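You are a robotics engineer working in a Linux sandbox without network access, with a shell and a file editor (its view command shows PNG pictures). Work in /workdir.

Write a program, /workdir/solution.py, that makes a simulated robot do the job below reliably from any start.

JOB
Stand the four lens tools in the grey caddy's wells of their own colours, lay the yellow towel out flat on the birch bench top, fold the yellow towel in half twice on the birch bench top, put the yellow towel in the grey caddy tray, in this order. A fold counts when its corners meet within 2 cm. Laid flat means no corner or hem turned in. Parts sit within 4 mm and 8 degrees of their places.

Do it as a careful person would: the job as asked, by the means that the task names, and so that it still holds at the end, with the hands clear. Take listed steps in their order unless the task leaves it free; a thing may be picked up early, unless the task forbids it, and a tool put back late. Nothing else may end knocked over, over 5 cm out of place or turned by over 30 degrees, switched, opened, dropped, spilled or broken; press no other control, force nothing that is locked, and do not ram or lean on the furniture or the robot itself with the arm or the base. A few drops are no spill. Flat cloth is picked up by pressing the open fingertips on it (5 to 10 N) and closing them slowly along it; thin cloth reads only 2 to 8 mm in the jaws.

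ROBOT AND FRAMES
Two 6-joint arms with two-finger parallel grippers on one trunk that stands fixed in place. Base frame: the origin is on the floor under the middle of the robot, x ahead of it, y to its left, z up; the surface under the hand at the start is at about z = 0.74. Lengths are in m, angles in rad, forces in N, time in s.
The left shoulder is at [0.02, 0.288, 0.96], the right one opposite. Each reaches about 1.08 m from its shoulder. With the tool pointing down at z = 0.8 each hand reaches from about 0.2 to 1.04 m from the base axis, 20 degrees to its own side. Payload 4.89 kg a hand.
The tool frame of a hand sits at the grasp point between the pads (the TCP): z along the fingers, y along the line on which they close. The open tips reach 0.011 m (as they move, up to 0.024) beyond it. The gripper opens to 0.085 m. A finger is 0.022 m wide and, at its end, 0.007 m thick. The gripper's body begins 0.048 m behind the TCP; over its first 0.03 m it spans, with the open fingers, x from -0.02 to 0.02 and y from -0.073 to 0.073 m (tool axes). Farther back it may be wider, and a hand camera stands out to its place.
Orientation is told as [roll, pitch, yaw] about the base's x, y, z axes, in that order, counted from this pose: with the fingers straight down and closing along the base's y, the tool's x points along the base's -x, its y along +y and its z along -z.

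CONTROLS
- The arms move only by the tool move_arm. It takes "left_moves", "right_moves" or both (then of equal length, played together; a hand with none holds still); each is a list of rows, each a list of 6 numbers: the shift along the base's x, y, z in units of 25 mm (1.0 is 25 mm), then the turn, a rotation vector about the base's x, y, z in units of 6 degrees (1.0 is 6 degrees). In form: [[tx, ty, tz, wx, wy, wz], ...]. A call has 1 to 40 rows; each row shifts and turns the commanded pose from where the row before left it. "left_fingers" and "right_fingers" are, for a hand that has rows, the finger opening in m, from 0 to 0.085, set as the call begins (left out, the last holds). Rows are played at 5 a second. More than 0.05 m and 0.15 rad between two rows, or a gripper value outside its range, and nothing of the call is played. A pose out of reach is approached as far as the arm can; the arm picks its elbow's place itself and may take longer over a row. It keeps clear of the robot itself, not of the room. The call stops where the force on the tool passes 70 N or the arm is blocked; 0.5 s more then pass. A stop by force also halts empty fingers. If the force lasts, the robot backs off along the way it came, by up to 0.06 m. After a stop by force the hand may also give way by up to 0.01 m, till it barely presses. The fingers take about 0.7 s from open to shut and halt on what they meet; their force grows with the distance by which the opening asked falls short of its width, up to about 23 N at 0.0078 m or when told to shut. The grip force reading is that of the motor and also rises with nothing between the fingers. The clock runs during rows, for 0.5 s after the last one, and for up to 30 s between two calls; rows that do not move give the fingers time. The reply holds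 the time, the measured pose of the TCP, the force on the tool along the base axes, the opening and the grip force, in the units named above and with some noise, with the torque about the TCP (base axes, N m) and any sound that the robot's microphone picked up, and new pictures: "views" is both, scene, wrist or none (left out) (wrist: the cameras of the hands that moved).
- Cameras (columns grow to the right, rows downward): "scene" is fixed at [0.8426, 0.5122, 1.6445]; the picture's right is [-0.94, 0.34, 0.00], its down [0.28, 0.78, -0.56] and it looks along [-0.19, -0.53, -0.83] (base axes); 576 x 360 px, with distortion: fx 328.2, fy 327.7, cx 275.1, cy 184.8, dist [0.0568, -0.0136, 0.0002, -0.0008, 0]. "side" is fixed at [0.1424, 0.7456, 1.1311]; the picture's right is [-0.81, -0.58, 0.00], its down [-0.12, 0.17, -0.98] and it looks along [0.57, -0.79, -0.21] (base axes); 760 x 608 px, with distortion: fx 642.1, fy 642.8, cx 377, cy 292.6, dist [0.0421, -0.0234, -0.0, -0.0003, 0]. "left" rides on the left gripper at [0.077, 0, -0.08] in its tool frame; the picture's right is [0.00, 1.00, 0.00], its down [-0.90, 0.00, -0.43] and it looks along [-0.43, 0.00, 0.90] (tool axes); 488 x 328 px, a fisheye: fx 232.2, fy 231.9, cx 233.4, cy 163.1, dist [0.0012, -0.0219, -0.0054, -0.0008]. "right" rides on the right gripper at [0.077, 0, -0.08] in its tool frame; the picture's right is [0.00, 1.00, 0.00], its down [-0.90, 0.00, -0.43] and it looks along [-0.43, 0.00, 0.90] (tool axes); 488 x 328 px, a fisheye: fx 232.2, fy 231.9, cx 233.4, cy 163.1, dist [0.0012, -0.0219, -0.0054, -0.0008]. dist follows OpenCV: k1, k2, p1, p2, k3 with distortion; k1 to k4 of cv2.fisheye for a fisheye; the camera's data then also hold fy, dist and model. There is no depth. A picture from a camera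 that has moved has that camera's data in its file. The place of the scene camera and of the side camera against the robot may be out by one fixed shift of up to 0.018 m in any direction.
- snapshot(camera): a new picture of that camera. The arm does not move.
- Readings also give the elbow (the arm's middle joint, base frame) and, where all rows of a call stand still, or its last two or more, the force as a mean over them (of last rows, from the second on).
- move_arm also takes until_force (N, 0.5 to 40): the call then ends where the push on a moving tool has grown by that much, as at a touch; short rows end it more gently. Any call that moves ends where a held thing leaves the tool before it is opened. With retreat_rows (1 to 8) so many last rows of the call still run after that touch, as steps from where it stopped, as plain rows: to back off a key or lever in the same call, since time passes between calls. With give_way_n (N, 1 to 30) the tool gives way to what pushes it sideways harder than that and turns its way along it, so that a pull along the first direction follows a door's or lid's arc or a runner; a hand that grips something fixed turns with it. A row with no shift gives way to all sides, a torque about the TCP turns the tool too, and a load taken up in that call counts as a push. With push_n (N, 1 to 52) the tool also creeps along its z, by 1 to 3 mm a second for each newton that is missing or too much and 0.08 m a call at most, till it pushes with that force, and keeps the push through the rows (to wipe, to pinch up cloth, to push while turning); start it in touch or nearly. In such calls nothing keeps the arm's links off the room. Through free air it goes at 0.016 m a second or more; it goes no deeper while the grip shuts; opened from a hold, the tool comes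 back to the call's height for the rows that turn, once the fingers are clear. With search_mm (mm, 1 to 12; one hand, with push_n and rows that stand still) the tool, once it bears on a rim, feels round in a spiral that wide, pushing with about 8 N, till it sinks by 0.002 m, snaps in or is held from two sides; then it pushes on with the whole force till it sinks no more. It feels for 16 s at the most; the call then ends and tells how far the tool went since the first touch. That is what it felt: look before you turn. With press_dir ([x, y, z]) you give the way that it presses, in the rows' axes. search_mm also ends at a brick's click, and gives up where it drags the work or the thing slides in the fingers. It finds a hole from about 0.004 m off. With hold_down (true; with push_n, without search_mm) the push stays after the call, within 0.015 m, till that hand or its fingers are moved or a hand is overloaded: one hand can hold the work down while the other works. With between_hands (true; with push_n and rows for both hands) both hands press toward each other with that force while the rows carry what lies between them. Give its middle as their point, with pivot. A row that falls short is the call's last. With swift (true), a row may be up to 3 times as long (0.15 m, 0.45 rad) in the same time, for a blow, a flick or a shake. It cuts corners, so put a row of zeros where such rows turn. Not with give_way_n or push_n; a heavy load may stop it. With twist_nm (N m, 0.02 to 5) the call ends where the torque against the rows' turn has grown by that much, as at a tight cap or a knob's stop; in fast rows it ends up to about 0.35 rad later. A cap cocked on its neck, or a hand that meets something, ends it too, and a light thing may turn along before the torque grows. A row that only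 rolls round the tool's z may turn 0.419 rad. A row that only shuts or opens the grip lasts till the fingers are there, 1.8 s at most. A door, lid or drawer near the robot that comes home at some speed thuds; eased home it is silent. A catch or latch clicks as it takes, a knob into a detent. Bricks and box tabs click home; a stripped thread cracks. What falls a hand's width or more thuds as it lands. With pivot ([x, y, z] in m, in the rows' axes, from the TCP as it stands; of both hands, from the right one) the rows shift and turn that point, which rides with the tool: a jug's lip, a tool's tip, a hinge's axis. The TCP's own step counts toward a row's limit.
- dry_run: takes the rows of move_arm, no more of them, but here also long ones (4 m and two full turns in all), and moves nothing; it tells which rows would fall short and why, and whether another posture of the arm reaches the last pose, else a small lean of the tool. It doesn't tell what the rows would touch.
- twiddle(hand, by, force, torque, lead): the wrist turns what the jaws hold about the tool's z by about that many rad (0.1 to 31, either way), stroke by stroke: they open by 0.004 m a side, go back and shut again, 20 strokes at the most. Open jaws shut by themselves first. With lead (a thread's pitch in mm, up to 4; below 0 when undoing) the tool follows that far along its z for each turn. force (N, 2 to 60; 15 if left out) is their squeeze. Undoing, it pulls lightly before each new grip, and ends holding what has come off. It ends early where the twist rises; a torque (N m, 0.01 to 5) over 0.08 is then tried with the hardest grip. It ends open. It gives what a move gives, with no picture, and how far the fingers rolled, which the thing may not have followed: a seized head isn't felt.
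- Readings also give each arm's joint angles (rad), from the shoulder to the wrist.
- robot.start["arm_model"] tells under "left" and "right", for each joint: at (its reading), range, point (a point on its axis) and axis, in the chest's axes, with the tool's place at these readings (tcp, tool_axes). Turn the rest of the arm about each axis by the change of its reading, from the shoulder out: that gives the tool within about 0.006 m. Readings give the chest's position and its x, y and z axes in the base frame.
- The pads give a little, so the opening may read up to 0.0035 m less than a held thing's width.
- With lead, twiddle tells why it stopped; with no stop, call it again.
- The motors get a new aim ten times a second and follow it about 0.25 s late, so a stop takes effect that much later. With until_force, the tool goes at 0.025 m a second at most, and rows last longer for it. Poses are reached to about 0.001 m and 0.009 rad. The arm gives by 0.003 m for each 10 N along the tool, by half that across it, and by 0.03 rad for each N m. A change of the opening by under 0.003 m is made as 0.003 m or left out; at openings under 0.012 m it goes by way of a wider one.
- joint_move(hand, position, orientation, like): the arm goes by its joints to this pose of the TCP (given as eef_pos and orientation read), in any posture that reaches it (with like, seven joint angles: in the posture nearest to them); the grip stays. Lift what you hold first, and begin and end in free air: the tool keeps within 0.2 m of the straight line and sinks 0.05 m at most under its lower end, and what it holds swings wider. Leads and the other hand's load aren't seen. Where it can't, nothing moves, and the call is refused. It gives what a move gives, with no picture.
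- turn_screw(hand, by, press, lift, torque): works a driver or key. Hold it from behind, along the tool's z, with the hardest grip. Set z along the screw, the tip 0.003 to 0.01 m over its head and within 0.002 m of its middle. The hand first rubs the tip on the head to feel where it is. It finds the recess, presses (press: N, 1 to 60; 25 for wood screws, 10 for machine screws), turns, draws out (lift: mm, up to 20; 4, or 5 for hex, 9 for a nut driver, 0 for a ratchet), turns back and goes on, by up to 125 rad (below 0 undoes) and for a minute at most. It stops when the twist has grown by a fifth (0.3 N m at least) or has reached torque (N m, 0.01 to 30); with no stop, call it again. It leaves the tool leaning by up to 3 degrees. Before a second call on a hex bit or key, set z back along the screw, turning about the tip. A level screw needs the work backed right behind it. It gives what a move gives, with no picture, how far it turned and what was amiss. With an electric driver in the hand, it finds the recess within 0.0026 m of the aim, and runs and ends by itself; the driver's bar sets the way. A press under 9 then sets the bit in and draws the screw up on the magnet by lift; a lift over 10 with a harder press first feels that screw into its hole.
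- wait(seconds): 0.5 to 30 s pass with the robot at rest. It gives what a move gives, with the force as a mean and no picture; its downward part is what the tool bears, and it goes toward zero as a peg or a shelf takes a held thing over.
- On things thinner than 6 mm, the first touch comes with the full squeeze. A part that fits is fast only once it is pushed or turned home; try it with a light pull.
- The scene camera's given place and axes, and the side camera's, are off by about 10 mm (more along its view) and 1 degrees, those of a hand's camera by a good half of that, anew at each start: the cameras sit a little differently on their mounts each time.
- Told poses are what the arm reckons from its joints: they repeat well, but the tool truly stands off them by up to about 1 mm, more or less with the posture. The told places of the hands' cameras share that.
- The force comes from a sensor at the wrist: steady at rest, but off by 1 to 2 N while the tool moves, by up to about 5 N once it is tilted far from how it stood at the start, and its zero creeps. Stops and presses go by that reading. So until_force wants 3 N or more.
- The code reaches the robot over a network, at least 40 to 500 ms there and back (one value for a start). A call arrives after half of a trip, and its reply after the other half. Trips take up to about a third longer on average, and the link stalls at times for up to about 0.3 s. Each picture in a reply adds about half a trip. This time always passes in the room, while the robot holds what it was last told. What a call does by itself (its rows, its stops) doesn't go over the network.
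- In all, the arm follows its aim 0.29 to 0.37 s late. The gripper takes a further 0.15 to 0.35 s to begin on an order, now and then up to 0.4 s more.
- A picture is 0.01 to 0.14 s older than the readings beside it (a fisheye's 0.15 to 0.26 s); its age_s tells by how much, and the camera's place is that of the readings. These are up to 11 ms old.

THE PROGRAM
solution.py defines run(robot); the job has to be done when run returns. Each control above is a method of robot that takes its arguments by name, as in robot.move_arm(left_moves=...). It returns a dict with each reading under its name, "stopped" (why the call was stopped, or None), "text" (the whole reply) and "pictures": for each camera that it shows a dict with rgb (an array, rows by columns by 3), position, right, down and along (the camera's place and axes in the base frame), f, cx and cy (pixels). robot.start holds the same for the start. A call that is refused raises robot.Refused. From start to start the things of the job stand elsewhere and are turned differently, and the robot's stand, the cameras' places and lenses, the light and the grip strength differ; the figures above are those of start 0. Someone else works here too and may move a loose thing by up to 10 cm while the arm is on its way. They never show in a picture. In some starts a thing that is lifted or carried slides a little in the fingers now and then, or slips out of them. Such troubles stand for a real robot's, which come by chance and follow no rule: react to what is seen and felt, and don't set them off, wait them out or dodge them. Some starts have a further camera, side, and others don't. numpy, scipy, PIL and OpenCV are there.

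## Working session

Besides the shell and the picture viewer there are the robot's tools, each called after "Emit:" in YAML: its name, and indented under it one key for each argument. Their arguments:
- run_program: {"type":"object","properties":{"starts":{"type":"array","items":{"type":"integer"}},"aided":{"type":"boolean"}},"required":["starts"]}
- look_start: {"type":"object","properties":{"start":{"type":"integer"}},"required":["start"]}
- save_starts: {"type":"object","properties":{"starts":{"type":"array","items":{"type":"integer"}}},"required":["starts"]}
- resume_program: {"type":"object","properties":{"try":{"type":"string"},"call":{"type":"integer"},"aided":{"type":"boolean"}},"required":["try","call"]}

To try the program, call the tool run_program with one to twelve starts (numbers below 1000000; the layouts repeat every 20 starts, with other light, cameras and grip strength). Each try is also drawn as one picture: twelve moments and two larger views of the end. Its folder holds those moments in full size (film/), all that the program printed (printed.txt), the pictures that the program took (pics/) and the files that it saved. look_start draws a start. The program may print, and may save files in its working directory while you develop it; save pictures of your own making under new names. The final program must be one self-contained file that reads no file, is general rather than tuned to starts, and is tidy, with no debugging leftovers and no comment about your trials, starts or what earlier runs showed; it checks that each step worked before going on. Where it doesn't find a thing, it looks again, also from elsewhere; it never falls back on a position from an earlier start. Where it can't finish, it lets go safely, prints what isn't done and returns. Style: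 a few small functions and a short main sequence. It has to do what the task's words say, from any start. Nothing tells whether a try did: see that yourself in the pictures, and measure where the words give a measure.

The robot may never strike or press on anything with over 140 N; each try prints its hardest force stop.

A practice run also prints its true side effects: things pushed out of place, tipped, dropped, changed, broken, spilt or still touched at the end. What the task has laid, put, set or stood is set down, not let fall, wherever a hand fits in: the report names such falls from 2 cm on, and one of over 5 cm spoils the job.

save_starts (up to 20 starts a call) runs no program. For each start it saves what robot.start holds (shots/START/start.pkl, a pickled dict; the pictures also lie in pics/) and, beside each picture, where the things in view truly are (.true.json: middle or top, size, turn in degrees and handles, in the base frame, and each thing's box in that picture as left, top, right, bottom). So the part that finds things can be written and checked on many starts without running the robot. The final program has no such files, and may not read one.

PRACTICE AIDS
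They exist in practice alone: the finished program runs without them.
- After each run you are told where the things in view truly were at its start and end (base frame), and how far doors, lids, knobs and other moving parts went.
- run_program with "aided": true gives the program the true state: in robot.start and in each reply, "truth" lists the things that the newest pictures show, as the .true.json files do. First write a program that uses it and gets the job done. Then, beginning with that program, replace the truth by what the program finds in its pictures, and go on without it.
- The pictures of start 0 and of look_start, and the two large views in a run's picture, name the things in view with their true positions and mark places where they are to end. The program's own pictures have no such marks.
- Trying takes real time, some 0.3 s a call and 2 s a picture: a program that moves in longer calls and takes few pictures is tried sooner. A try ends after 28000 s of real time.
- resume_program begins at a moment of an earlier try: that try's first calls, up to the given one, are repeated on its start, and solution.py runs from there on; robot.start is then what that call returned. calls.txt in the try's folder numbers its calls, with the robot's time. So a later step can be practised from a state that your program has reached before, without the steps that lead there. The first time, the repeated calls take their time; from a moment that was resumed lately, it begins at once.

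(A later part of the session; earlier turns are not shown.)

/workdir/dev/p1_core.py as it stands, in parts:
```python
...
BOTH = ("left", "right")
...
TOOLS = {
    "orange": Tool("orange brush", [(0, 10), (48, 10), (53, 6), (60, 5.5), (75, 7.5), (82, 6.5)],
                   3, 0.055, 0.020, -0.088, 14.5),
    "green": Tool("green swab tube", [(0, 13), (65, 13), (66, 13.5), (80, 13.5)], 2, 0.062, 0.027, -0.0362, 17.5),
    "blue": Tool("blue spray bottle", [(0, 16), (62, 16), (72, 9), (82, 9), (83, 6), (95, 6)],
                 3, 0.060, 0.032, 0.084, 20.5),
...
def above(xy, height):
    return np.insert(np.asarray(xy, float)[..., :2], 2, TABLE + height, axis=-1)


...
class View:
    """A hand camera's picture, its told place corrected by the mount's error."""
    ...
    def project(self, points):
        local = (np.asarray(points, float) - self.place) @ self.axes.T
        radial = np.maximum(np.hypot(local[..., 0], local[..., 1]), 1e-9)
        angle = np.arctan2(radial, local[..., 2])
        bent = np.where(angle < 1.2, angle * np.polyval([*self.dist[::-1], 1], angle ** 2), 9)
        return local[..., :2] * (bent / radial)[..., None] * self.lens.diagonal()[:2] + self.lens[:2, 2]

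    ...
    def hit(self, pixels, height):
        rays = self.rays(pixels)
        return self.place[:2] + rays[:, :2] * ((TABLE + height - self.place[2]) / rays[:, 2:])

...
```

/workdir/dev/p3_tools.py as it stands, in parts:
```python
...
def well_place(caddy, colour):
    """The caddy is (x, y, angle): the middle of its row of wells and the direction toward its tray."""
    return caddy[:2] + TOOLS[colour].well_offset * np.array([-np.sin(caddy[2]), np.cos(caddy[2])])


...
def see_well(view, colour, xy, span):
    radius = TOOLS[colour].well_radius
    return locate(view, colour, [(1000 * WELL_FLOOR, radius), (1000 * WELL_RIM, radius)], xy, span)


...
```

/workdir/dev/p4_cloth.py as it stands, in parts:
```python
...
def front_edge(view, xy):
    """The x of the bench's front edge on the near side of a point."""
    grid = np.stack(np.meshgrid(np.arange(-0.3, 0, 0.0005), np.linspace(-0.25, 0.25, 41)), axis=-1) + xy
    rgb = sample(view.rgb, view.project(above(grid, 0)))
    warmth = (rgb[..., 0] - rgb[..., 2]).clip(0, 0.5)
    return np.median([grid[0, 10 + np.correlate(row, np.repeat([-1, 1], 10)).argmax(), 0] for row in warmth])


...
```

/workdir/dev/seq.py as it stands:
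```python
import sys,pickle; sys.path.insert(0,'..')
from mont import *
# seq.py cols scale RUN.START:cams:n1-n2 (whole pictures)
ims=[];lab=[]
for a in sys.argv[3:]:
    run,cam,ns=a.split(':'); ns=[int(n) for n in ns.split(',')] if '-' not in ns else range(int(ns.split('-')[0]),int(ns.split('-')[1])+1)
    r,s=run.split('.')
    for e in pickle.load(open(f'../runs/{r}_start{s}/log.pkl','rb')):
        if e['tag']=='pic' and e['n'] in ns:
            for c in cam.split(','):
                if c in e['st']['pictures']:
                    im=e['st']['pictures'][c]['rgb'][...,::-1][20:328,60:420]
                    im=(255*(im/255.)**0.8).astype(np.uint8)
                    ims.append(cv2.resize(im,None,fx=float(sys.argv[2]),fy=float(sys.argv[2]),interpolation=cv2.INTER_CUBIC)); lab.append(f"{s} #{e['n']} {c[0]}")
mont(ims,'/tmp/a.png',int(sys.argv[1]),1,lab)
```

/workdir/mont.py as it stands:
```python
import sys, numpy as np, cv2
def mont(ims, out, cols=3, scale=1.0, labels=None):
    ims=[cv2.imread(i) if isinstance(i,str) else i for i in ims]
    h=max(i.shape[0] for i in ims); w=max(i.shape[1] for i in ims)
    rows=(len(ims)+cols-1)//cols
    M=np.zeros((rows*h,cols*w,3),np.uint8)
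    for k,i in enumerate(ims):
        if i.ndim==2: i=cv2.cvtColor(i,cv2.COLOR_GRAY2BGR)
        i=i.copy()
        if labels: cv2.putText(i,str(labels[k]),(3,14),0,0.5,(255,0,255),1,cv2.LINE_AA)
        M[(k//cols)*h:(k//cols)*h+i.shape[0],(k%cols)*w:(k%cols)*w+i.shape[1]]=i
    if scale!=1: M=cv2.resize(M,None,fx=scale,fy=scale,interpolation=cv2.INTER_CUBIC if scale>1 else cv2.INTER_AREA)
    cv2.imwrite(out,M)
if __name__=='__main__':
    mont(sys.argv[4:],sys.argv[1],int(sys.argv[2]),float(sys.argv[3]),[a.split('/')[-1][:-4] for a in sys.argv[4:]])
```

Emit:
run_program:
  starts: [90,92,93,95,96,97,98,102,105,107,109,110]
  aided: true

```text
start 90: the program ran to its end; ended at 61 s after 21 calls; force stops 0; side effects: none; picture: runs/047_start90/film.png
truly, at the start (base frame, m): blue spray bottle middle [0.482, -0.062, 0.787], turned -42.0 degrees; red blower middle [0.511, -0.243, 0.796], turned -138.0 degrees; green swab tube middle [0.58, -0.303, 0.78], turned 119.0 degrees; orange brush middle [0.521, -0.114, 0.781], turned -93.0 degrees; yellow towel middle [0.641, 0.177, 0.757], its own corners [[0.675, 0.184, 0.741], [0.739, 0.126, 0.746], [0.539, 0.121, 0.741], [0.573, 0.253, 0.741]], 29% lying open; birch bench top top [0.803, 0.35, 0.74], turned -90.0 degrees; grey caddy tray top [0.745, -0.15, 0.744], turned -90.0 degrees; grey caddy middle [0.717, -0.15, 0.753], turned -90.0 degrees; teal t-shirt middle [0.692, 0.563, 0.784], its own corners (two of the hem, then the upper outer ends) [[0.598, 0.555, 0.743], [0.702, 0.581, 0.742], [0.611, 0.434, 0.752], [0.623, 0.622, 0.741]], the middle of its top edge [0.802, 0.531, 0.745], 12% lying open
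truly, at the end (base frame, m): blue spray bottle middle [0.482, -0.062, 0.787], turned -42.0 degrees; red blower middle [0.511, -0.243, 0.796], turned -138.0 degrees; green swab tube middle [0.58, -0.303, 0.78], turned 119.0 degrees; orange brush middle [0.521, -0.114, 0.781], turned -93.0 degrees; yellow towel middle [0.641, 0.177, 0.757], its own corners [[0.675, 0.184, 0.741], [0.739, 0.126, 0.746], [0.539, 0.121, 0.741], [0.573, 0.253, 0.741]], 29% lying open; birch bench top top [0.803, 0.35, 0.74], turned -90.0 degrees; grey caddy tray top [0.745, -0.15, 0.744], turned -90.0 degrees; grey caddy middle [0.717, -0.15, 0.753], turned -90.0 degrees; teal t-shirt middle [0.692, 0.563, 0.784], its own corners (two of the hem, then the upper outer ends) [[0.598, 0.555, 0.743], [0.702, 0.581, 0.742], [0.611, 0.434, 0.752], [0.623, 0.622, 0.741]], the middle of its top edge [0.802, 0.531, 0.745], 12% lying open

start 92: the program ran to its end; ended at 63 s after 21 calls; force stops 0; side effects: none; picture: runs/047_start92/film.png
truly, at the start (base frame, m): blue spray bottle middle [0.636, -0.338, 0.787], turned -2.0 degrees; red blower middle [0.602, -0.072, 0.796], turned -89.0 degrees; green swab tube middle [0.633, -0.249, 0.78], turned -162.0 degrees; orange brush middle [0.624, -0.15, 0.781], turned -59.0 degrees; yellow towel middle [0.742, 0.198, 0.759], its own corners [[0.767, 0.215, 0.741], [0.849, 0.204, 0.758], [0.697, 0.101, 0.741], [0.665, 0.23, 0.742]], 24% lying open; birch bench top top [0.902, 0.3, 0.74], turned -90.0 degrees; grey caddy tray top [0.845, -0.2, 0.744], turned -90.0 degrees; grey caddy middle [0.817, -0.2, 0.753], turned -90.0 degrees
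truly, at the end (base frame, m): blue spray bottle middle [0.636, -0.338, 0.787], turned -2.0 degrees; red blower middle [0.602, -0.072, 0.796], turned -89.0 degrees; green swab tube middle [0.633, -0.249, 0.78], turned -162.0 degrees; orange brush middle [0.624, -0.15, 0.781], turned -59.0 degrees; yellow towel middle [0.742, 0.198, 0.759], its own corners [[0.767, 0.215, 0.741], [0.849, 0.204, 0.758], [0.697, 0.101, 0.741], [0.665, 0.23, 0.742]], 24% lying open; birch bench top top [0.902, 0.3, 0.74], turned -90.0 degrees; grey caddy tray top [0.845, -0.2, 0.744], turned -90.0 degrees; grey caddy middle [0.817, -0.2, 0.753], turned -90.0 degrees; teal t-shirt middle [0.791, 0.513, 0.784], its own corners (two of the hem, then the upper outer ends) [[0.698, 0.505, 0.743], [0.802, 0.531, 0.742], [0.711, 0.384, 0.752], [0.723, 0.572, 0.741]], the middle of its top edge [0.902, 0.481, 0.745], 12% lying open

start 93: the program ran to its end; ended at 60 s after 21 calls; force stops 0; side effects: none; picture: runs/047_start93/film.png
truly, at the start (base frame, m): blue spray bottle middle [0.558, -0.304, 0.787], turned 125.0 degrees; red blower middle [0.545, 0.035, 0.796], turned 28.0 degrees; green swab tube middle [0.626, -0.359, 0.78], turned -171.0 degrees; orange brush middle [0.547, -0.11, 0.781], turned -106.0 degrees; yellow towel middle [0.677, 0.148, 0.76], its own corners [[0.706, 0.153, 0.741], [0.783, 0.115, 0.749], [0.581, 0.117, 0.741], [0.59, 0.189, 0.741]], 27% lying open; birch bench top top [0.853, 0.3, 0.74], turned -90.0 degrees; grey caddy tray top [0.795, -0.2, 0.744], turned -90.0 degrees; teal t-shirt middle [0.742, 0.513, 0.784], its own corners (two of the hem, then the upper outer ends) [[0.648, 0.505, 0.743], [0.752, 0.531, 0.742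], [0.661, 0.384, 0.752], [0.673, 0.572, 0.741]], the middle of its top edge [0.852, 0.481, 0.745], 12% lying open; grey caddy middle [0.767, -0.2, 0.753], turned -90.0 degrees
truly, at the end (base frame, m): blue spray bottle middle [0.558, -0.304, 0.787], turned 125.0 degrees; red blower middle [0.545, 0.035, 0.796], turned 28.0 degrees; green swab tube middle [0.626, -0.359, 0.78], turned -171.0 degrees; orange brush middle [0.547, -0.11, 0.781], turned -106.0 degrees; yellow towel middle [0.677, 0.148, 0.76], its own corners [[0.706, 0.153, 0.741], [0.783, 0.115, 0.749], [0.581, 0.117, 0.741], [0.59, 0.189, 0.741]], 27% lying open; birch bench top top [0.853, 0.3, 0.74], turned -90.0 degrees; grey caddy tray top [0.795, -0.2, 0.744], turned -90.0 degrees; grey caddy middle [0.767, -0.2, 0.753], turned -90.0 degrees; teal t-shirt middle [0.742, 0.513, 0.784], its own corners (two of the hem, then the upper outer ends) [[0.648, 0.505, 0.743], [0.752, 0.531, 0.742], [0.661, 0.384, 0.752], [0.673, 0.572, 0.741]], the middle of its top edge [0.852, 0.481, 0.745], 12% lying open

start 95: the program ran to its end; ended at 62 s after 21 calls; force stops 0; side effects: none; picture: runs/047_start95/film.png
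truly, at the start (base frame, m): blue spray bottle middle [0.539, 0.073, 0.787], turned 121.0 degrees; red blower middle [0.566, -0.055, 0.796], turned -99.0 degrees; green swab tube middle [0.547, -0.256, 0.78], turned -64.0 degrees; orange brush middle [0.588, -0.157, 0.781], turned -117.0 degrees; yellow towel middle [0.761, 0.135, 0.757], its own corners [[0.784, 0.139, 0.741], [0.867, 0.099, 0.743], [0.645, 0.084, 0.741], [0.645, 0.186, 0.742]], 29% lying open; birch bench top top [0.852, 0.35, 0.74], turned -90.0 degrees; grey caddy tray top [0.795, -0.15, 0.744], turned -90.0 degrees; grey caddy middle [0.767, -0.15, 0.753], turned -90.0 degrees; teal t-shirt middle [0.742, 0.563, 0.784], its own corners (two of the hem, then the upper outer ends) [[0.648, 0.555, 0.743], [0.752, 0.581, 0.742], [0.661, 0.434, 0.752], [0.673, 0.622, 0.741]], the middle of its top edge [0.852, 0.531, 0.745], 12% lying open
truly, at the end (base frame, m): blue spray bottle middle [0.539, 0.073, 0.787], turned 121.0 degrees; red blower middle [0.566, -0.055, 0.796], turned -99.0 degrees; green swab tube middle [0.547, -0.256, 0.78], turned -64.0 degrees; orange brush middle [0.588, -0.157, 0.781], turned -117.0 degrees; yellow towel middle [0.761, 0.135, 0.757], its own corners [[0.784, 0.139, 0.741], [0.867, 0.099, 0.743], [0.645, 0.084, 0.741], [0.645, 0.186, 0.742]], 29% lying open; birch bench top top [0.852, 0.35, 0.74], turned -90.0 degrees; grey caddy tray top [0.795, -0.15, 0.744], turned -90.0 degrees; grey caddy middle [0.767, -0.15, 0.753], turned -90.0 degrees; teal t-shirt middle [0.742, 0.563, 0.784], its own corners (two of the hem, then the upper outer ends) [[0.648, 0.555, 0.743], [0.752, 0.581, 0.742], [0.661, 0.434, 0.752], [0.673, 0.622, 0.741]], the middle of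 its top edge [0.852, 0.531, 0.745], 12% lying open

start 96: the program ran to its end; ended at 62 s after 21 calls; force stops 0; side effects: none; picture: runs/047_start96/film.png
truly, at the start (base frame, m): blue spray bottle middle [0.528, -0.285, 0.787], turned 103.0 degrees; red blower middle [0.563, -0.187, 0.796], turned -171.0 degrees; green swab tube middle [0.556, -0.424, 0.78], turned -49.0 degrees; orange brush middle [0.574, -0.279, 0.781], turned -81.0 degrees; yellow towel middle [0.747, 0.037, 0.758], its own corners [[0.779, 0.071, 0.741], [0.858, 0.046, 0.755], [0.679, -0.035, 0.741], [0.65, 0.106, 0.742]], 32% lying open; birch bench top top [0.852, 0.2, 0.74], turned -90.0 degrees; grey caddy tray top [0.795, -0.3, 0.744], turned -90.0 degrees; grey caddy middle [0.767, -0.3, 0.753], turned -90.0 degrees; teal t-shirt middle [0.742, 0.413, 0.784], its own corners (two of the hem, then the upper outer ends) [[0.648, 0.405, 0.743], [0.752, 0.431, 0.742], [0.661, 0.284, 0.752], [0.673, 0.472, 0.741]], the middle of its top edge [0.852, 0.381, 0.745], 12% lying open
truly, at the end (base frame, m): blue spray bottle middle [0.528, -0.285, 0.787], turned 103.0 degrees; red blower middle [0.563, -0.187, 0.796], turned -171.0 degrees; green swab tube middle [0.556, -0.424, 0.78], turned -49.0 degrees; orange brush middle [0.574, -0.279, 0.781], turned -81.0 degrees; yellow towel middle [0.747, 0.037, 0.758], its own corners [[0.779, 0.071, 0.741], [0.858, 0.046, 0.755], [0.679, -0.035, 0.741], [0.65, 0.106, 0.742]], 32% lying open; birch bench top top [0.852, 0.2, 0.74], turned -90.0 degrees; grey caddy tray top [0.795, -0.3, 0.744], turned -90.0 degrees; grey caddy middle [0.767, -0.3, 0.753], turned -90.0 degrees; teal t-shirt middle [0.742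, 0.413, 0.784], its own corners (two of the hem, then the upper outer ends) [[0.648, 0.405, 0.743], [0.752, 0.431, 0.742], [0.661, 0.284, 0.752], [0.673, 0.472, 0.741]], the middle of its top edge [0.852, 0.381, 0.745], 12% lying open; folded teal t-shirt middle [0.734, 0.696, 0.769], turned -89.0 degrees; folded teal t-shirt middle [0.751, 0.701, 0.749], turned -91.0 degrees

start 97: the program ran to its end; ended at 62 s after 21 calls; force stops 0; side effects: none; picture: runs/047_start97/film.png
truly, at the start (base frame, m): blue spray bottle middle [0.62, -0.241, 0.787], turned -90.0 degrees; red blower middle [0.626, -0.099, 0.796], turned -94.0 degrees; green swab tube middle [0.611, -0.304, 0.78], turned 60.0 degrees; orange brush middle [0.639, -0.165, 0.781], turned -110.0 degrees; yellow towel middle [0.707, 0.179, 0.757], its own corners [[0.732, 0.197, 0.741], [0.818, 0.189, 0.748], [0.632, 0.134, 0.741], [0.561, 0.206, 0.746]], 31% lying open; birch bench top top [0.902, 0.3, 0.74], turned -90.0 degrees; grey caddy tray top [0.845, -0.2, 0.744], turned -90.0 degrees; grey caddy middle [0.817, -0.2, 0.753], turned -90.0 degrees
truly, at the end (base frame, m): blue spray bottle middle [0.62, -0.241, 0.787], turned -90.0 degrees; red blower middle [0.626, -0.099, 0.796], turned -94.0 degrees; green swab tube middle [0.611, -0.304, 0.78], turned 60.0 degrees; orange brush middle [0.639, -0.165, 0.781], turned -110.0 degrees; yellow towel middle [0.707, 0.179, 0.757], its own corners [[0.732, 0.197, 0.741], [0.818, 0.189, 0.748], [0.632, 0.134, 0.741], [0.561, 0.206, 0.746]], 31% lying open; birch bench top top [0.902, 0.3, 0.74], turned -90.0 degrees; grey caddy tray top [0.845, -0.2, 0.744], turned -90.0 degrees; grey caddy middle [0.817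, -0.2, 0.753], turned -90.0 degrees; teal t-shirt middle [0.791, 0.513, 0.784], its own corners (two of the hem, then the upper outer ends) [[0.698, 0.505, 0.743], [0.802, 0.531, 0.742], [0.711, 0.384, 0.752], [0.723, 0.572, 0.741]], the middle of its top edge [0.902, 0.481, 0.745], 12% lying open

start 98: the program ran to its end; ended at 68 s after 21 calls; force stops 0; side effects: none; picture: runs/047_start98/film.png
truly, at the start (base frame, m): blue spray bottle middle [0.447, -0.237, 0.787], turned 105.0 degrees; red blower middle [0.459, -0.072, 0.796], turned 54.0 degrees; green swab tube middle [0.541, -0.351, 0.78], turned -100.0 degrees; orange brush middle [0.473, -0.162, 0.781], turned -114.0 degrees; yellow towel middle [0.582, 0.198, 0.756], its own corners [[0.618, 0.196, 0.741], [0.672, 0.136, 0.745], [0.499, 0.199, 0.741], [0.46, 0.272, 0.741]], 32% lying open; birch bench top top [0.753, 0.3, 0.74], turned -90.0 degrees; grey caddy tray top [0.695, -0.2, 0.744], turned -90.0 degrees; grey caddy middle [0.667, -0.2, 0.753], turned -90.0 degrees; teal t-shirt middle [0.642, 0.513, 0.784], its own corners (two of the hem, then the upper outer ends) [[0.548, 0.505, 0.743], [0.652, 0.531, 0.742], [0.561, 0.384, 0.752], [0.573, 0.572, 0.741]], the middle of its top edge [0.752, 0.481, 0.745], 12% lying open
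truly, at the end (base frame, m): blue spray bottle middle [0.447, -0.237, 0.787], turned 105.0 degrees; red blower middle [0.459, -0.072, 0.796], turned 54.0 degrees; green swab tube middle [0.541, -0.351, 0.78], turned -100.0 degrees; orange brush middle [0.473, -0.162, 0.781], turned -114.0 degrees; yellow towel middle [0.582, 0.198, 0.756], its own corners [[0.618, 0.196, 0.741], [0.672, 0.136, 0.745], [0.499, 0.199, 0.741], [0.46, 0.272, 0.741]], 32% lying open; birch bench top top [0.753, 0.3, 0.74], turned -90.0 degrees; grey caddy tray top [0.695, -0.2, 0.744], turned -90.0 degrees; grey caddy middle [0.667, -0.2, 0.753], turned -90.0 degrees; teal t-shirt middle [0.642, 0.513, 0.784], its own corners (two of the hem, then the upper outer ends) [[0.548, 0.505, 0.743], [0.652, 0.531, 0.742], [0.561, 0.384, 0.752], [0.573, 0.572, 0.741]], the middle of its top edge [0.752, 0.481, 0.745], 12% lying open; folded teal t-shirt middle [0.634, 0.796, 0.769], turned -89.0 degrees; folded teal t-shirt middle [0.651, 0.801, 0.749], turned -91.0 degrees

start 102: the program ran to its end; ended at 61 s after 21 calls; force stops 0; side effects: none; picture: runs/047_start102/film.png
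truly, at the start (base frame, m): blue spray bottle middle [0.581, -0.375, 0.787], turned 29.0 degrees; red blower middle [0.516, -0.244, 0.796], turned 41.0 degrees; green swab tube middle [0.515, -0.105, 0.78], turned -79.0 degrees; orange brush middle [0.496, -0.152, 0.781], turned -84.0 degrees; yellow towel middle [0.654, 0.147, 0.758], its own corners [[0.68, 0.182, 0.741], [0.768, 0.156, 0.756], [0.586, 0.022, 0.741], [0.56, 0.18, 0.741]], 28% lying open; birch bench top top [0.802, 0.3, 0.74], turned -90.0 degrees; grey caddy tray top [0.745, -0.2, 0.744], turned -90.0 degrees; grey caddy middle [0.717, -0.2, 0.753], turned -90.0 degrees
truly, at the end (base frame, m): blue spray bottle middle [0.581, -0.375, 0.787], turned 29.0 degrees; red blower middle [0.516, -0.244, 0.796], turned 41.0 degrees; green swab tube middle [0.515, -0.105, 0.78], turned -79.0 degrees; orange brush middle [0.496, -0.152, 0.781], turned -84.0 degrees; yellow towel middle [0.654, 0.147, 0.758], its own corners [[0.68, 0.182, 0.741], [0.768, 0.156, 0.756], [0.586, 0.022, 0.741], [0.56, 0.18, 0.741]], 28% lying open; birch bench top top [0.802, 0.3, 0.74], turned -90.0 degrees; grey caddy tray top [0.745, -0.2, 0.744], turned -90.0 degrees; grey caddy middle [0.717, -0.2, 0.753], turned -90.0 degrees; teal t-shirt middle [0.692, 0.513, 0.784], its own corners (two of the hem, then the upper outer ends) [[0.598, 0.505, 0.743], [0.702, 0.531, 0.742], [0.611, 0.384, 0.752], [0.623, 0.572, 0.741]], the middle of its top edge [0.802, 0.481, 0.745], 12% lying open; folded teal t-shirt middle [0.684, 0.796, 0.769], turned -89.0 degrees

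start 105: the program ran to its end; ended at 73 s after 21 calls; force stops 0; side effects: none; picture: runs/047_start105/film.png
truly, at the start (base frame, m): blue spray bottle middle [0.498, -0.359, 0.787], turned -147.0 degrees; red blower middle [0.517, -0.24, 0.796], turned -113.0 degrees; green swab tube middle [0.528, -0.421, 0.78], turned -19.0 degrees; orange brush middle [0.544, -0.307, 0.781], turned -71.0 degrees; yellow towel middle [0.67, 0.032, 0.76], its own corners [[0.704, 0.076, 0.741], [0.78, 0.033, 0.76], [0.614, -0.057, 0.741], [0.579, 0.068, 0.741]], 28% lying open; birch bench top top [0.802, 0.15, 0.74], turned -90.0 degrees; grey caddy tray top [0.745, -0.35, 0.744], turned -90.0 degrees; grey caddy middle [0.717, -0.35, 0.753], turned -90.0 degrees; teal t-shirt middle [0.692, 0.363, 0.784], its own corners (two of the hem, then the upper outer ends) [[0.598, 0.355, 0.743], [0.702, 0.381, 0.742], [0.611, 0.234, 0.752], [0.623, 0.422, 0.741]], the middle of its top edge [0.802, 0.331, 0.745], 12% lying open
truly, at the end (base frame, m): blue spray bottle middle [0.498, -0.359, 0.787], turned -147.0 degrees; red blower middle [0.517, -0.24, 0.796], turned -113.0 degrees; green swab tube middle [0.528, -0.421, 0.78], turned -19.0 degrees; orange brush middle [0.544, -0.307, 0.781], turned -71.0 degrees; yellow towel middle [0.67, 0.032, 0.76], its own corners [[0.704, 0.076, 0.741], [0.78, 0.033, 0.76], [0.614, -0.057, 0.741], [0.579, 0.068, 0.741]], 28% lying open; birch bench top top [0.802, 0.15, 0.74], turned -90.0 degrees; grey caddy tray top [0.745, -0.35, 0.744], turned -90.0 degrees; grey caddy middle [0.717, -0.35, 0.753], turned -90.0 degrees; teal t-shirt middle [0.692, 0.363, 0.784], its own corners (two of the hem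, then the upper outer ends) [[0.598, 0.355, 0.743], [0.702, 0.381, 0.742], [0.611, 0.234, 0.752], [0.623, 0.422, 0.741]], the middle of its top edge [0.802, 0.331, 0.745], 12% lying open; folded teal t-shirt middle [0.684, 0.646, 0.769], turned -89.0 degrees; folded teal t-shirt middle [0.701, 0.651, 0.749], turned -91.0 degrees

start 107: the program ran to its end; ended at 67 s after 21 calls; force stops 0; side effects: none; picture: runs/047_start107/film.png
truly, at the start (base frame, m): blue spray bottle middle [0.64, -0.453, 0.787], turned -164.0 degrees; red blower middle [0.596, -0.245, 0.796], turned -165.0 degrees; green swab tube middle [0.58, -0.427, 0.78], turned 161.0 degrees; orange brush middle [0.636, -0.331, 0.781], turned -130.0 degrees; yellow towel middle [0.738, 0.058, 0.758], its own corners [[0.756, 0.068, 0.741], [0.841, 0.018, 0.758], [0.65, -0.002, 0.741], [0.621, 0.106, 0.741]], 28% lying open; birch bench top top [0.902, 0.15, 0.74], turned -90.0 degrees; grey caddy tray top [0.845, -0.35, 0.744], turned -90.0 degrees; teal t-shirt middle [0.792, 0.363, 0.784], its own corners (two of the hem, then the upper outer ends) [[0.698, 0.355, 0.743], [0.802, 0.381, 0.742], [0.711, 0.234, 0.752], [0.723, 0.422, 0.741]], the middle of its top edge [0.902, 0.331, 0.745], 12% lying open; grey caddy middle [0.817, -0.35, 0.753], turned -90.0 degrees
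truly, at the end (base frame, m): blue spray bottle middle [0.64, -0.453, 0.787], turned -164.0 degrees; red blower middle [0.596, -0.245, 0.796], turned -165.0 degrees; green swab tube middle [0.58, -0.427, 0.78], turned 161.0 degrees; orange brush middle [0.636, -0.331, 0.781], turned -130.0 degrees; yellow towel middle [0.738, 0.058, 0.758], its own corners [[0.756, 0.068, 0.741], [0.841, 0.018, 0.758], [0.65, -0.002, 0.741], [0.621, 0.106, 0.741]], 28% lying open; birch bench top top [0.902, 0.15, 0.74], turned -90.0 degrees; grey caddy tray top [0.845, -0.35, 0.744], turned -90.0 degrees; grey caddy middle [0.817, -0.35, 0.753], turned -90.0 degrees; teal t-shirt middle [0.792, 0.363, 0.784], its own corners (two of the hem, then the upper outer ends) [[0.698, 0.355, 0.743], [0.802, 0.381, 0.742], [0.711, 0.234, 0.752], [0.723, 0.422, 0.741]], the middle of its top edge [0.902, 0.331, 0.745], 12% lying open; folded teal t-shirt middle [0.784, 0.646, 0.769], turned -89.0 degrees

start 109: the program ran to its end; ended at 62 s after 21 calls; force stops 0; side effects: none; picture: runs/047_start109/film.png
truly, at the start (base frame, m): blue spray bottle middle [0.629, -0.163, 0.787], turned 62.0 degrees; red blower middle [0.636, -0.045, 0.796], turned 4.0 degrees; green swab tube middle [0.669, -0.275, 0.78], turned -94.0 degrees; orange brush middle [0.646, -0.097, 0.781], turned -94.0 degrees; yellow towel middle [0.849, 0.174, 0.756], its own corners [[0.881, 0.179, 0.741], [0.942, 0.126, 0.746], [0.766, 0.16, 0.741], [0.747, 0.224, 0.741]], 28% lying open; birch bench top top [0.952, 0.3, 0.74], turned -90.0 degrees; grey caddy tray top [0.895, -0.2, 0.744], turned -90.0 degrees; teal t-shirt middle [0.842, 0.513, 0.784], its own corners (two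 of the hem, then the upper outer ends) [[0.748, 0.505, 0.743], [0.852, 0.531, 0.742], [0.761, 0.384, 0.752], [0.773, 0.572, 0.741]], the middle of its top edge [0.952, 0.481, 0.745], 12% lying open; grey caddy middle [0.867, -0.2, 0.753], turned -90.0 degrees
truly, at the end (base frame, m): blue spray bottle middle [0.629, -0.163, 0.787], turned 62.0 degrees; red blower middle [0.636, -0.045, 0.796], turned 4.0 degrees; green swab tube middle [0.669, -0.275, 0.78], turned -94.0 degrees; orange brush middle [0.646, -0.097, 0.781], turned -94.0 degrees; yellow towel middle [0.849, 0.174, 0.756], its own corners [[0.881, 0.179, 0.741], [0.942, 0.126, 0.746], [0.766, 0.16, 0.741], [0.747, 0.224, 0.741]], 28% lying open; birch bench top top [0.952, 0.3, 0.74], turned -90.0 degrees; grey caddy tray top [0.895, -0.2, 0.744], turned -90.0 degrees; grey caddy middle [0.867, -0.2, 0.753], turned -90.0 degrees; teal t-shirt middle [0.842, 0.513, 0.784], its own corners (two of the hem, then the upper outer ends) [[0.748, 0.505, 0.743], [0.852, 0.531, 0.742], [0.761, 0.384, 0.752], [0.773, 0.572, 0.741]], the middle of its top edge [0.952, 0.481, 0.745], 12% lying open

start 110: the program ran to its end; ended at 63 s after 21 calls; force stops 0; side effects: none; picture: runs/047_start110/film.png
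truly, at the start (base frame, m): blue spray bottle middle [0.482, -0.062, 0.787], turned -42.0 degrees; red blower middle [0.512, -0.243, 0.796], turned -138.0 degrees; green swab tube middle [0.581, -0.303, 0.78], turned 119.0 degrees; orange brush middle [0.521, -0.114, 0.781], turned -93.0 degrees; yellow towel middle [0.641, 0.178, 0.757], its own corners [[0.675, 0.184, 0.741], [0.739, 0.126, 0.746], [0.539, 0.121, 0.741], [0.573, 0.253, 0.741]], 29% lying open; birch bench top top [0.802, 0.35, 0.74], turned -90.0 degrees; grey caddy tray top [0.745, -0.15, 0.744], turned -90.0 degrees; grey caddy middle [0.717, -0.15, 0.753], turned -90.0 degrees; teal t-shirt middle [0.691, 0.563, 0.784], its own corners (two of the hem, then the upper outer ends) [[0.598, 0.555, 0.743], [0.702, 0.581, 0.742], [0.611, 0.434, 0.752], [0.623, 0.622, 0.741]], the middle of its top edge [0.802, 0.531, 0.745], 12% lying open
truly, at the end (base frame, m): blue spray bottle middle [0.482, -0.062, 0.787], turned -42.0 degrees; red blower middle [0.512, -0.243, 0.796], turned -138.0 degrees; green swab tube middle [0.581, -0.303, 0.78], turned 119.0 degrees; orange brush middle [0.521, -0.114, 0.781], turned -93.0 degrees; yellow towel middle [0.641, 0.178, 0.757], its own corners [[0.675, 0.184, 0.741], [0.739, 0.126, 0.746], [0.539, 0.121, 0.741], [0.573, 0.253, 0.741]], 29% lying open; birch bench top top [0.802, 0.35, 0.74], turned -90.0 degrees; grey caddy tray top [0.745, -0.15, 0.744], turned -90.0 degrees; grey caddy middle [0.717, -0.15, 0.753], turned -90.0 degrees; teal t-shirt middle [0.691, 0.563, 0.784], its own corners (two of the hem, then the upper outer ends) [[0.598, 0.555, 0.743], [0.702, 0.581, 0.742], [0.611, 0.434, 0.752], [0.623, 0.622, 0.741]], the middle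 of its top edge [0.802, 0.531, 0.745], 12% lying open
```

```bash
cd /workdir/dev; cat > cal.py <<'E'
import sys,pickle,glob,numpy as np
exec(open('rounds.py').read().split("def panels")[0])
D=[]
for run in sorted(glob.glob('../runs/047_start*'),key=lambda r:int(r.split('start')[-1])):
    L=pickle.load(open(run+'/log.pkl','rb')); m=[e for e in L if e['tag']=='mounts'][0]
    tr=next(t for e in L if e['tag']=='pic' for t in e['st'].get('truth',[]) if t['name']=='grey caddy')
    b=next((t for e in L if e['tag']=='pic' for t in e['st'].get('truth',[]) if 'bench' in t['name']),None)
    d=dict(s=run.split('start')[-1],m=m,true=np.array(tr['centre'][:2]),front=tr['centre'][0]+0.0855-0.3425)
    for h in BOTH:
        d[h]=[e['st']['pictures'][h] for e in L if e['tag']=='pic' and h in e['st']['pictures']]
        if h=='right': d[h]=d[h][-6:]
        obs=[]
        for i,p in enumerate(d[h]):
            v=View(p,m['mounts'][h])
            for c in TOOLS:
                xy,sh=see_well(v,c,well_place(m['caddy'],c),0.008)
                if sh>0.6: obs.append((i,c,v.project(above(xy,0.016)),xy-well_place(m['caddy'],c),sh))
        d[h+'_obs']=obs
    D.append(d)
    print(d['s'],np.round(1000*(m['caddy'][:2]-d['true']),1),' | '.join('%d:%d %s'%(i,len(o),np.round(1000*np.mean(o,0)).astype(int).tolist()) for i in range(len(d['left'])) if (o:=[x[3] for x in d['left_obs'] if x[0]==i])))
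pickle.dump(D,open('/tmp/cal.pkl','wb'))
E
python3 cal.py
```

```text
90 [-113.7    0. ] 0:4 [2, 1] | 1:3 [2, 1] | 2:4 [2, 1] | 3:4 [2, 1] | 4:4 [1, 0] | 5:4 [1, 2] | 6:4 [1, 1] | 7:4 [2, 1] | 8:4 [1, 1] | 9:4 [2, 0] | 10:4 [2, 2]
92 [-1.12e+02 -1.00e-01] 0:4 [-1, 0] | 1:3 [-2, 0] | 2:3 [-1, 0] | 3:4 [0, -1] | 4:4 [0, -1] | 5:4 [-1, 0] | 6:4 [0, 0] | 7:4 [-1, 0] | 8:4 [-1, -2] | 9:4 [-2, -1] | 10:4 [-2, 1]
93 [-114.2   -0.2] 0:4 [2, 1] | 1:3 [2, 1] | 2:3 [2, 1] | 3:4 [2, 5] | 4:4 [1, 3] | 5:4 [0, 4] | 6:4 [1, 3] | 7:4 [2, 1] | 8:4 [2, 4] | 9:4 [3, 2] | 10:4 [2, 0]
95 [-112.3   -0.7] 0:4 [-2, 1] | 1:3 [-2, 1] | 2:4 [-2, 0] | 3:4 [-3, -1] | 4:4 [-3, 1] | 5:4 [-2, 1] | 6:4 [-2, 2] | 7:4 [-2, 1] | 8:4 [-2, 2] | 9:4 [-2, 2] | 10:4 [-1, 2]
96 [-111.9    0.2] 0:4 [0, -1] | 1:3 [0, -1] | 2:4 [0, -1] | 3:4 [4, -2] | 4:4 [2, -3] | 5:4 [1, -1] | 6:4 [2, -1] | 7:4 [0, -1] | 8:4 [1, -2] | 9:4 [-1, -3] | 10:4 [-2, -1]
97 [-113.2   -0.4] 0:4 [0, 2] | 1:3 [0, 2] | 2:3 [0, 2] | 3:4 [-1, 4] | 4:4 [-1, 3] | 5:4 [-1, 4] | 6:4 [0, 4] | 7:4 [0, 1] | 8:4 [1, 3] | 9:3 [2, 1] | 10:4 [0, 1]
98 [-112.9   -0.4] 0:4 [0, 1] | 1:3 [0, 2] | 2:4 [0, 2] | 3:4 [-1, 2] | 4:4 [-1, 2] | 5:4 [0, 2] | 6:4 [0, 2] | 7:4 [0, 2] | 8:4 [0, 3] | 9:4 [1, 2] | 10:4 [1, 2]
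102 [-114.     0.7] 0:4 [3, -1] | 1:2 [3, -1] | 2:4 [3, -1] | 3:4 [4, 0] | 4:4 [4, -2] | 5:4 [3, -1] | 6:4 [4, 0] | 7:4 [3, -1] | 8:4 [3, 0] | 9:4 [3, -1] | 10:4 [2, -1]
105 [-112.8   -0.7] 0:4 [0, 0] | 1:3 [0, 1] | 2:4 [-1, 0] | 3:4 [-2, 2] | 4:4 [-2, 1] | 5:4 [-4, 2] | 6:4 [-1, 2] | 7:4 [-1, 1] | 8:4 [-1, 3] | 9:4 [1, 2] | 10:4 [0, 1]
107 [-1.138e+02 -1.000e-01] 0:4 [0, 0] | 1:4 [0, 0] | 2:4 [0, 1] | 3:4 [-2, 0] | 4:4 [-1, -1] | 5:4 [0, 0] | 6:4 [-1, 1] | 7:4 [0, 0] | 8:4 [-1, 2] | 9:4 [0, 2] | 10:4 [1, 1]
109 [-113.4    1.1] 0:4 [2, -2] | 1:3 [2, -2] | 2:3 [2, -2] | 3:4 [1, -1] | 4:4 [1, -2] | 5:4 [1, -1] | 6:4 [2, 0] | 7:4 [2, -2] | 8:4 [2, -1] | 9:4 [2, -1] | 10:4 [2, -2]
110 [-113.1   -0.4] 0:4 [0, 1] | 1:3 [0, 1] | 2:4 [0, 1] | 3:4 [-2, 3] | 4:4 [-2, 1] | 5:4 [-2, 3] | 6:4 [-1, 2] | 7:4 [-1, 1] | 8:4 [0, 4] | 9:4 [2, 2] | 10:4 [1, 1]
```

```bash
cd /workdir/dev; cat > cal2.py <<'E'
import sys,pickle,glob,numpy as np
exec(open('rounds.py').read().split("def panels")[0])
D=pickle.load(open('/tmp/cal.pkl','rb'))
def fit(d,S,h='left',w=1000):
    caddy=d['m']['caddy']; seen=[o for o in d[h+'_obs'] if o[0] in S]
    def misfit(x):
        views=[View(p,x[:6]) for p in d[h]]
        return np.r_[np.ravel([views[i].project(above(well_place(x[6:],c),0.016))-px for i,c,px,*_ in seen]),20*x[:3],30*x[3:6],w*(x[6:]-caddy)]
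    return least_squares(misfit,np.r_[d['m']['mounts'][h],caddy],loss='cauchy',f_scale=0.5,x_scale=0.01).x
full=[fit(d,range(11)) for d in D]
print(np.round(np.array(full)[:,:6]*1000,1))
for S in ([0,1,2],[0,1,2,3],[0,1,2,4],[0,1,2,5],[1,2,4],[1,2,3],[2,4,10],[2,3,10],[0,1,2,3,5],[1,2,4,10]):
    E=[]
    for d,f in zip(D,full):
        x=fit(d,S); c=d['m']['caddy'][:2]; row=[]
        for st,pts in ((3,[c+[0.05,0.37],c+[-0.14,0.37]]),(6,[c+[0.1,0.3]])):
            a,b=View(d['left'][st],x[:6]),View(d['left'][st],f[:6])
            for p in pts: row+=list(a.hit(b.project(above(p,0)),0)[0]-p)
        E.append(row)
    print(S,np.round(1000*np.sqrt((np.array(E)**2).mean(0)),1),np.round(1000*abs(np.array(E)).max(),1))
for d,f in zip(D,full):
    c=d['m']['caddy'][:2]
    print(d['s'],[round(1000*(front_edge(View(d['left'][i],mm[:6]),c+[0.05,0.33])-d['front']),1) for mm in (d['m']['mounts']['left'],f) for i in (3,4,6)], np.round(1000*(f[6:8]-d['true']),1))
E
python3 cal2.py
```

```text
[[ 11.4  -7.   10.    1.1  -1.1  -1.9]
 [  3.2  -7.4  -1.    1.1  -0.5 -15.3]
 [  3.9   7.    8.5  -0.9  -0.5  -5.1]
 [  7.6   2.6  -7.3   4.   -1.6   8.8]
 [ -7.9  11.    2.3  -1.1   1.3 -12.8]
 [ -6.  -14.8   4.3   1.9  -3.6   4.1]
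 [  2.2  -4.3  -7.7  -0.8   2.9   1. ]
 [ -0.9   7.8   8.7  -4.4   6.6   0.2]
 [  4.2  -6.7  -4.6  -1.4   1.   -0.6]
 [  7.2  -9.3 -10.9  -1.4   4.3   1.4]
 [ 12.3 -15.4   2.4   1.5   2.8   3.4]
 [ -5.9 -10.6  -1.7  -7.6   3.5   6.5]]
[0, 1, 2] [1.6 1.2 2.1 1.2 0.8 0.7] 4.5
[0, 1, 2, 3] [0.5 0.5 0.8 0.3 0.2 0.5] 1.7
[0, 1, 2, 4] [0.3 0.7 0.4 0.5 0.3 0.6] 1.1
[0, 1, 2, 5] [0.9 0.5 1.1 0.7 0.5 0.2] 2.1
[1, 2, 4] [0.4 0.8 0.5 0.6 0.3 0.6] 1.8
[1, 2, 3] [0.7 0.7 1.2 0.4 0.4 0.7] 2.1
[2, 4, 10] [0.4 0.7 0.5 0.6 0.3 0.5] 1.3
[2, 3, 10] [0.8 0.4 0.9 0.4 0.5 0.3] 1.5
[0, 1, 2, 3, 5] [0.5 0.2 0.7 0.2 0.3 0.2] 1.2
[1, 2, 4, 10] [0.4 0.7 0.5 0.6 0.2 0.4] 1.3
90 [np.float64(1.3), np.float64(-0.2), np.float64(0.8), np.float64(1.8), np.float64(0.8), np.float64(1.8)] [-112.3    1.6]
92 [np.float64(-1.0), np.float64(-1.5), np.float64(-0.5), np.float64(-2.5), np.float64(-3.0), np.float64(-1.5)] [-114.4   -0. ]
93 [np.float64(-0.7), np.float64(-2.2), np.float64(-1.2), np.float64(1.3), np.float64(0.3), np.float64(1.3)] [-112.3    0.7]
95 [np.float64(-1.8), np.float64(-2.3), np.float64(-1.3), np.float64(-0.8), np.float64(-1.3), np.float64(-0.8)] [-114.3    0.7]
96 [np.float64(2.6), np.float64(0.6), np.float64(1.6), np.float64(-0.4), np.float64(-1.4), np.float64(-0.4)] [-113.2   -1.3]
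97 [np.float64(-2.2), np.float64(-3.2), np.float64(-1.7), np.float64(-0.2), np.float64(-0.7), np.float64(0.3)] [-113.     1.2]
98 [np.float64(-0.9), np.float64(-0.9), np.float64(0.6), np.float64(1.1), np.float64(0.6), np.float64(1.6)] [-112.6    1.4]
102 [np.float64(3.5), np.float64(2.5), np.float64(3.0), np.float64(2.5), np.float64(1.5), np.float64(2.5)] [-111.3   -0.4]
105 [np.float64(-4.3), np.float64(-5.3), np.float64(-3.3), np.float64(-1.8), np.float64(-2.8), np.float64(-1.3)] [-1.14e+02  1.00e-01]
107 [np.float64(-1.8), np.float64(-1.3), np.float64(0.2), np.float64(-0.3), np.float64(-0.8), np.float64(0.7)] [-113.3    0.3]
109 [np.float64(-0.4), np.float64(-1.4), np.float64(0.1), np.float64(0.1), np.float64(-0.9), np.float64(0.6)] [-111.7   -1. ]
110 [np.float64(-2.6), np.float64(-3.6), np.float64(-2.1), np.float64(0.4), np.float64(-0.6), np.float64(0.9)] [-113.    1.]
```

```bash
cd /workdir/dev; python3 rounds.py 046 105,109 0.62; grep -h "^ROUND" ../runs/046_start105/dbg.txt | cut -c1-130
```

```text
ROUND cover 0.27 False [0.1527, 0.1891, 0.1462, 0.1633] [0.0303, 0.0035, 0.0048, 0.009] [0.0436, 0.3752] {'sweep': 0.2, 'wipe': 0.
ROUND cover 0.32 False [0.2934, 0.1042, 0.2334, 0.1486] [0.0213, 0.005, 0.0094, 0.0097] [0.0436, 0.3752] {'sweep': 0.2, 'wipe': 0.
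ROUND cover 0.48 False [0.0539, 0.2888, 0.477, 0.249] [0.0041, 0.0223, 0.0421, 0.0071] [0.0436, 0.3752] {'sweep': 0.2, 'wipe': 0.0
ROUND cover 0.84 False [0.3174, 0.2707, 0.2989, 0.2722] [0.0035, 0.03, 0.0094, 0.0123] [0.0436, 0.3752] {'sweep': 0.2, 'wipe': 0.0
ROUND cover 1.00 False [0.3104, 0.3151, 0.3137, 0.3142] [0.0008, 0.0259, 0.0068, 0.0027] [0.0436, 0.3752] {'sweep': 0.2, 'wipe': 0
ROUND cover 1.01 False [0.3172, 0.3173, 0.3132, 0.3111] [0.0009, 0.027, 0.0051, 0.0026] [0.0436, 0.3752] {'sweep': 0.2, 'wipe': 0.
ROUND cover 0.98 False [0.3203, 0.3142, 0.2937, 0.3134] [0.0299, 0.0068, 0.0038, 0.0019] [0.0436, 0.3752] {'sweep': 0.2, 'wipe': 0
ROUND cover 1.01 False [0.311, 0.3156, 0.3141, 0.3179] [0.0266, 0.0033, 0.0056, 0.0056] [0.0436, 0.3752] {'sweep': 0.2, 'wipe': 0.
ROUND cover 1.01 False [0.3184, 0.3126, 0.3139, 0.3175] [0.0265, 0.0043, 0.004, 0.0046] [0.0436, 0.3752] {'sweep': 0.2, 'wipe': 0.
ROUND cover 0.75 False [0.3323, 0.2704, 0.2297, 0.2715] [0.0329, 0.019, 0.0095, 0.0058] [0.0436, 0.3702] {'sweep': 0.2, 'wipe': 0.
ROUND cover 0.99 False [0.3046, 0.3134, 0.3113, 0.3172] [0.0232, 0.0033, 0.0038, 0.005] [0.0436, 0.3702] {'sweep': 0.2, 'wipe': 0.
ROUND cover 1.00 False [0.3174, 0.3087, 0.31, 0.3178] [0.0221, 0.0037, 0.0036, 0.0039] [0.0436, 0.3752] {'sweep': 0.2, 'wipe': 0.0
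```

View /tmp/a.png

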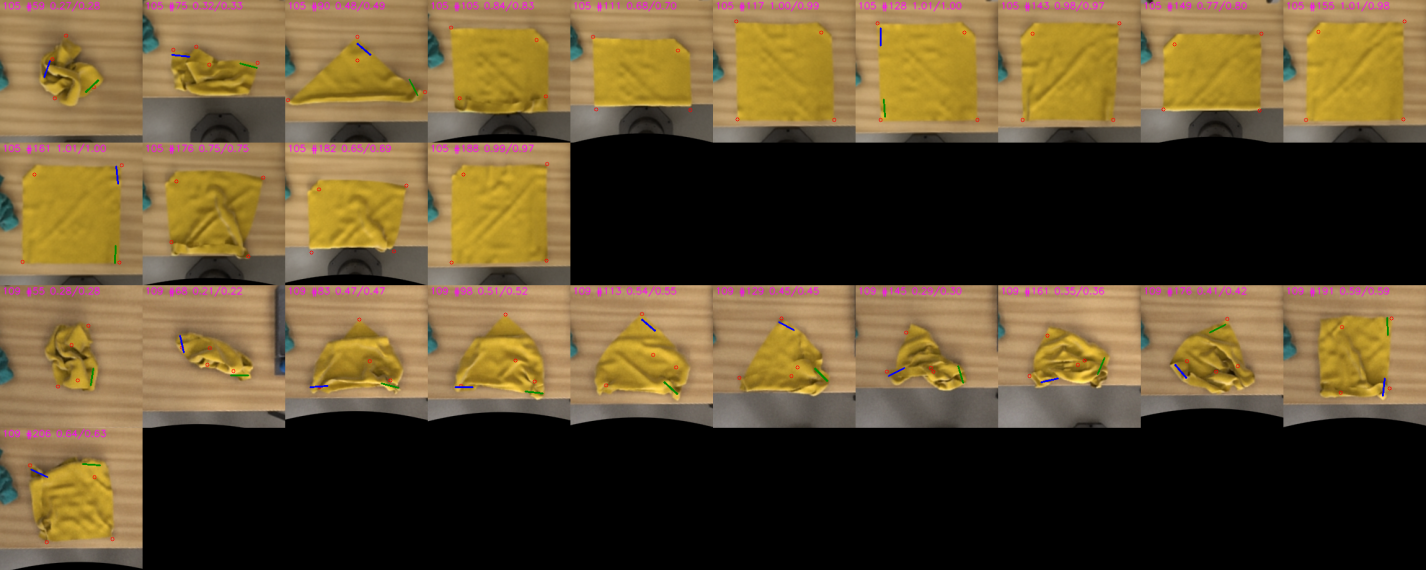

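```bash
cd /workdir/dev; grep -A1 -E "^#(90|9[0-9]|10[0-9]|117|12[0-8]|143|155|161|188) " ../runs/046_start105/dbg.txt | grep -v "^--" | cut -c1-170 | grep -E "towel|^#(90|105|117|128|143|155|161|188)" | head -40; python3 seq.py 4 1.0 046_start105:left:117,155 2>/dev/null || python3 seq.py 4 1.0 046.105:right:92-97 046.105:right:119-124
```

```text
#90 t=255.5 r=553 11 L [0.6823, 0.0242, 1.1688] [0, 9, 0] F[0.4, 0.9, -0.2] w0.0853/0 R [0.4998, -0.3565, 1.0194] [0, 0, 0] F[0.0, 0.6, -0.3] w0.0853/0 {'views': 'wrist',
      towel [[0.527, 0.242, 0.748], [0.731, 0.018, 0.742], [0.554, -0.201, 0.742], [0.656, 0.017, 0.742]] 0.758 0.49
      towel [[0.535, 0.241, 0.751], [0.712, -0.004, 0.741], [0.581, -0.187, 0.744], [0.651, 0.016, 0.741]] 0.768 0.45
      towel [[0.646, 0.176, 0.83], [0.633, 0.129, 1.074], [0.643, -0.082, 1.082], [0.561, -0.074, 0.842]] 1.105 0.15
      towel [[0.733, 0.196, 0.745], [0.516, 0.137, 0.742], [0.521, -0.089, 0.742], [0.692, -0.081, 0.741]] 0.762 0.79
      towel [[0.73, 0.196, 0.745], [0.502, 0.167, 0.751], [0.508, -0.111, 0.743], [0.69, -0.081, 0.741]] 0.756 0.84
      towel [[0.73, 0.196, 0.745], [0.502, 0.167, 0.743], [0.508, -0.111, 0.743], [0.69, -0.081, 0.741]] 0.757 0.83
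#105 t=298.3 r=689 10 L [0.6825, 0.0246, 1.1677] [0, 9, 0] F[-0.3, 0.3, 0.3] w0.0853/0 R [0.4991, -0.3558, 1.0198] [0, 0, 0] F[-0.2, 0.3, -0.4] w0.0853/0 {'views': 'wrist
      towel [[0.677, 0.185, 0.746], [0.445, 0.176, 0.649], [0.437, -0.13, 0.648], [0.634, -0.088, 0.741]] 0.754 0.72
#117 t=334.4 r=772 12 L [0.6827, 0.0241, 1.1679] [0, 9, 0] F[0.2, 0.0, 0.6] w0.0853/0 R [0.4994, -0.3551, 1.0186] [0, 0, 0] F[0.1, 0.3, 0.0] w0.0847/0 {'views': 'wrist', 
#128 t=361.7 r=814 14 L [0.6815, 0.0241, 1.1687] [0, 9, 0] F[0.3, 0.2, 0.6] w0.0853/0 R [0.4997, -0.356, 1.02] [0, 0, 0] F[-0.4, 0.1, 0.0] w0.0853/0 {'views': 'wrist', 'l
      towel [[0.812, 0.165, 0.745], [0.499, 0.155, 0.741], [0.5, -0.158, 0.741], [0.781, -0.116, 0.741]] 0.748 1.0
#143 t=403.4 r=931 10 L [0.6812, 0.024, 1.168] [0, 9, 0] F[-0.1, 0.1, 0.3] w0.0853/0 R [0.4999, -0.3554, 1.0196] [0, 0, 0] F[0.2, 0.2, -0.2] w0.0847/0 {'views': 'wrist', 
#155 t=439.9 r=1023 12 L [0.6816, 0.0243, 1.1672] [0, 9, 0] F[0.4, 0.4, -0.1] w0.0853/0 R [0.4986, -0.3558, 1.0201] [0, 0, 0] F[0.0, 0.5, -0.4] w0.0853/0 {'views': 'wrist
#161 t=454.0 r=1047 11 L [0.682, 0.0247, 1.168] [0, 9, 0] F[0.7, 0.1, 0.5] w0.0847/0 R [0.4993, -0.3557, 1.0198] [0, 0, 0] F[0.1, 0.0, -0.3] w0.0853/0 {'views': 'wrist', 
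      towel [[0.499, 0.205, 0.742], [0.497, -0.106, 0.741], [0.812, -0.114, 0.741], [0.781, 0.168, 0.741]] 0.748 1.0
#188 t=533.6 r=1292 12 L [0.6587, 0.0187, 1.1696] [0, 6, 0] F[0.1, 0.5, 0.0] w0.0853/0 R [0.4986, -0.3613, 1.0191] [0, 0, 0] F[-0.2, 0.3, -0.4] w0.0853/0 {'views': 'wrist
```

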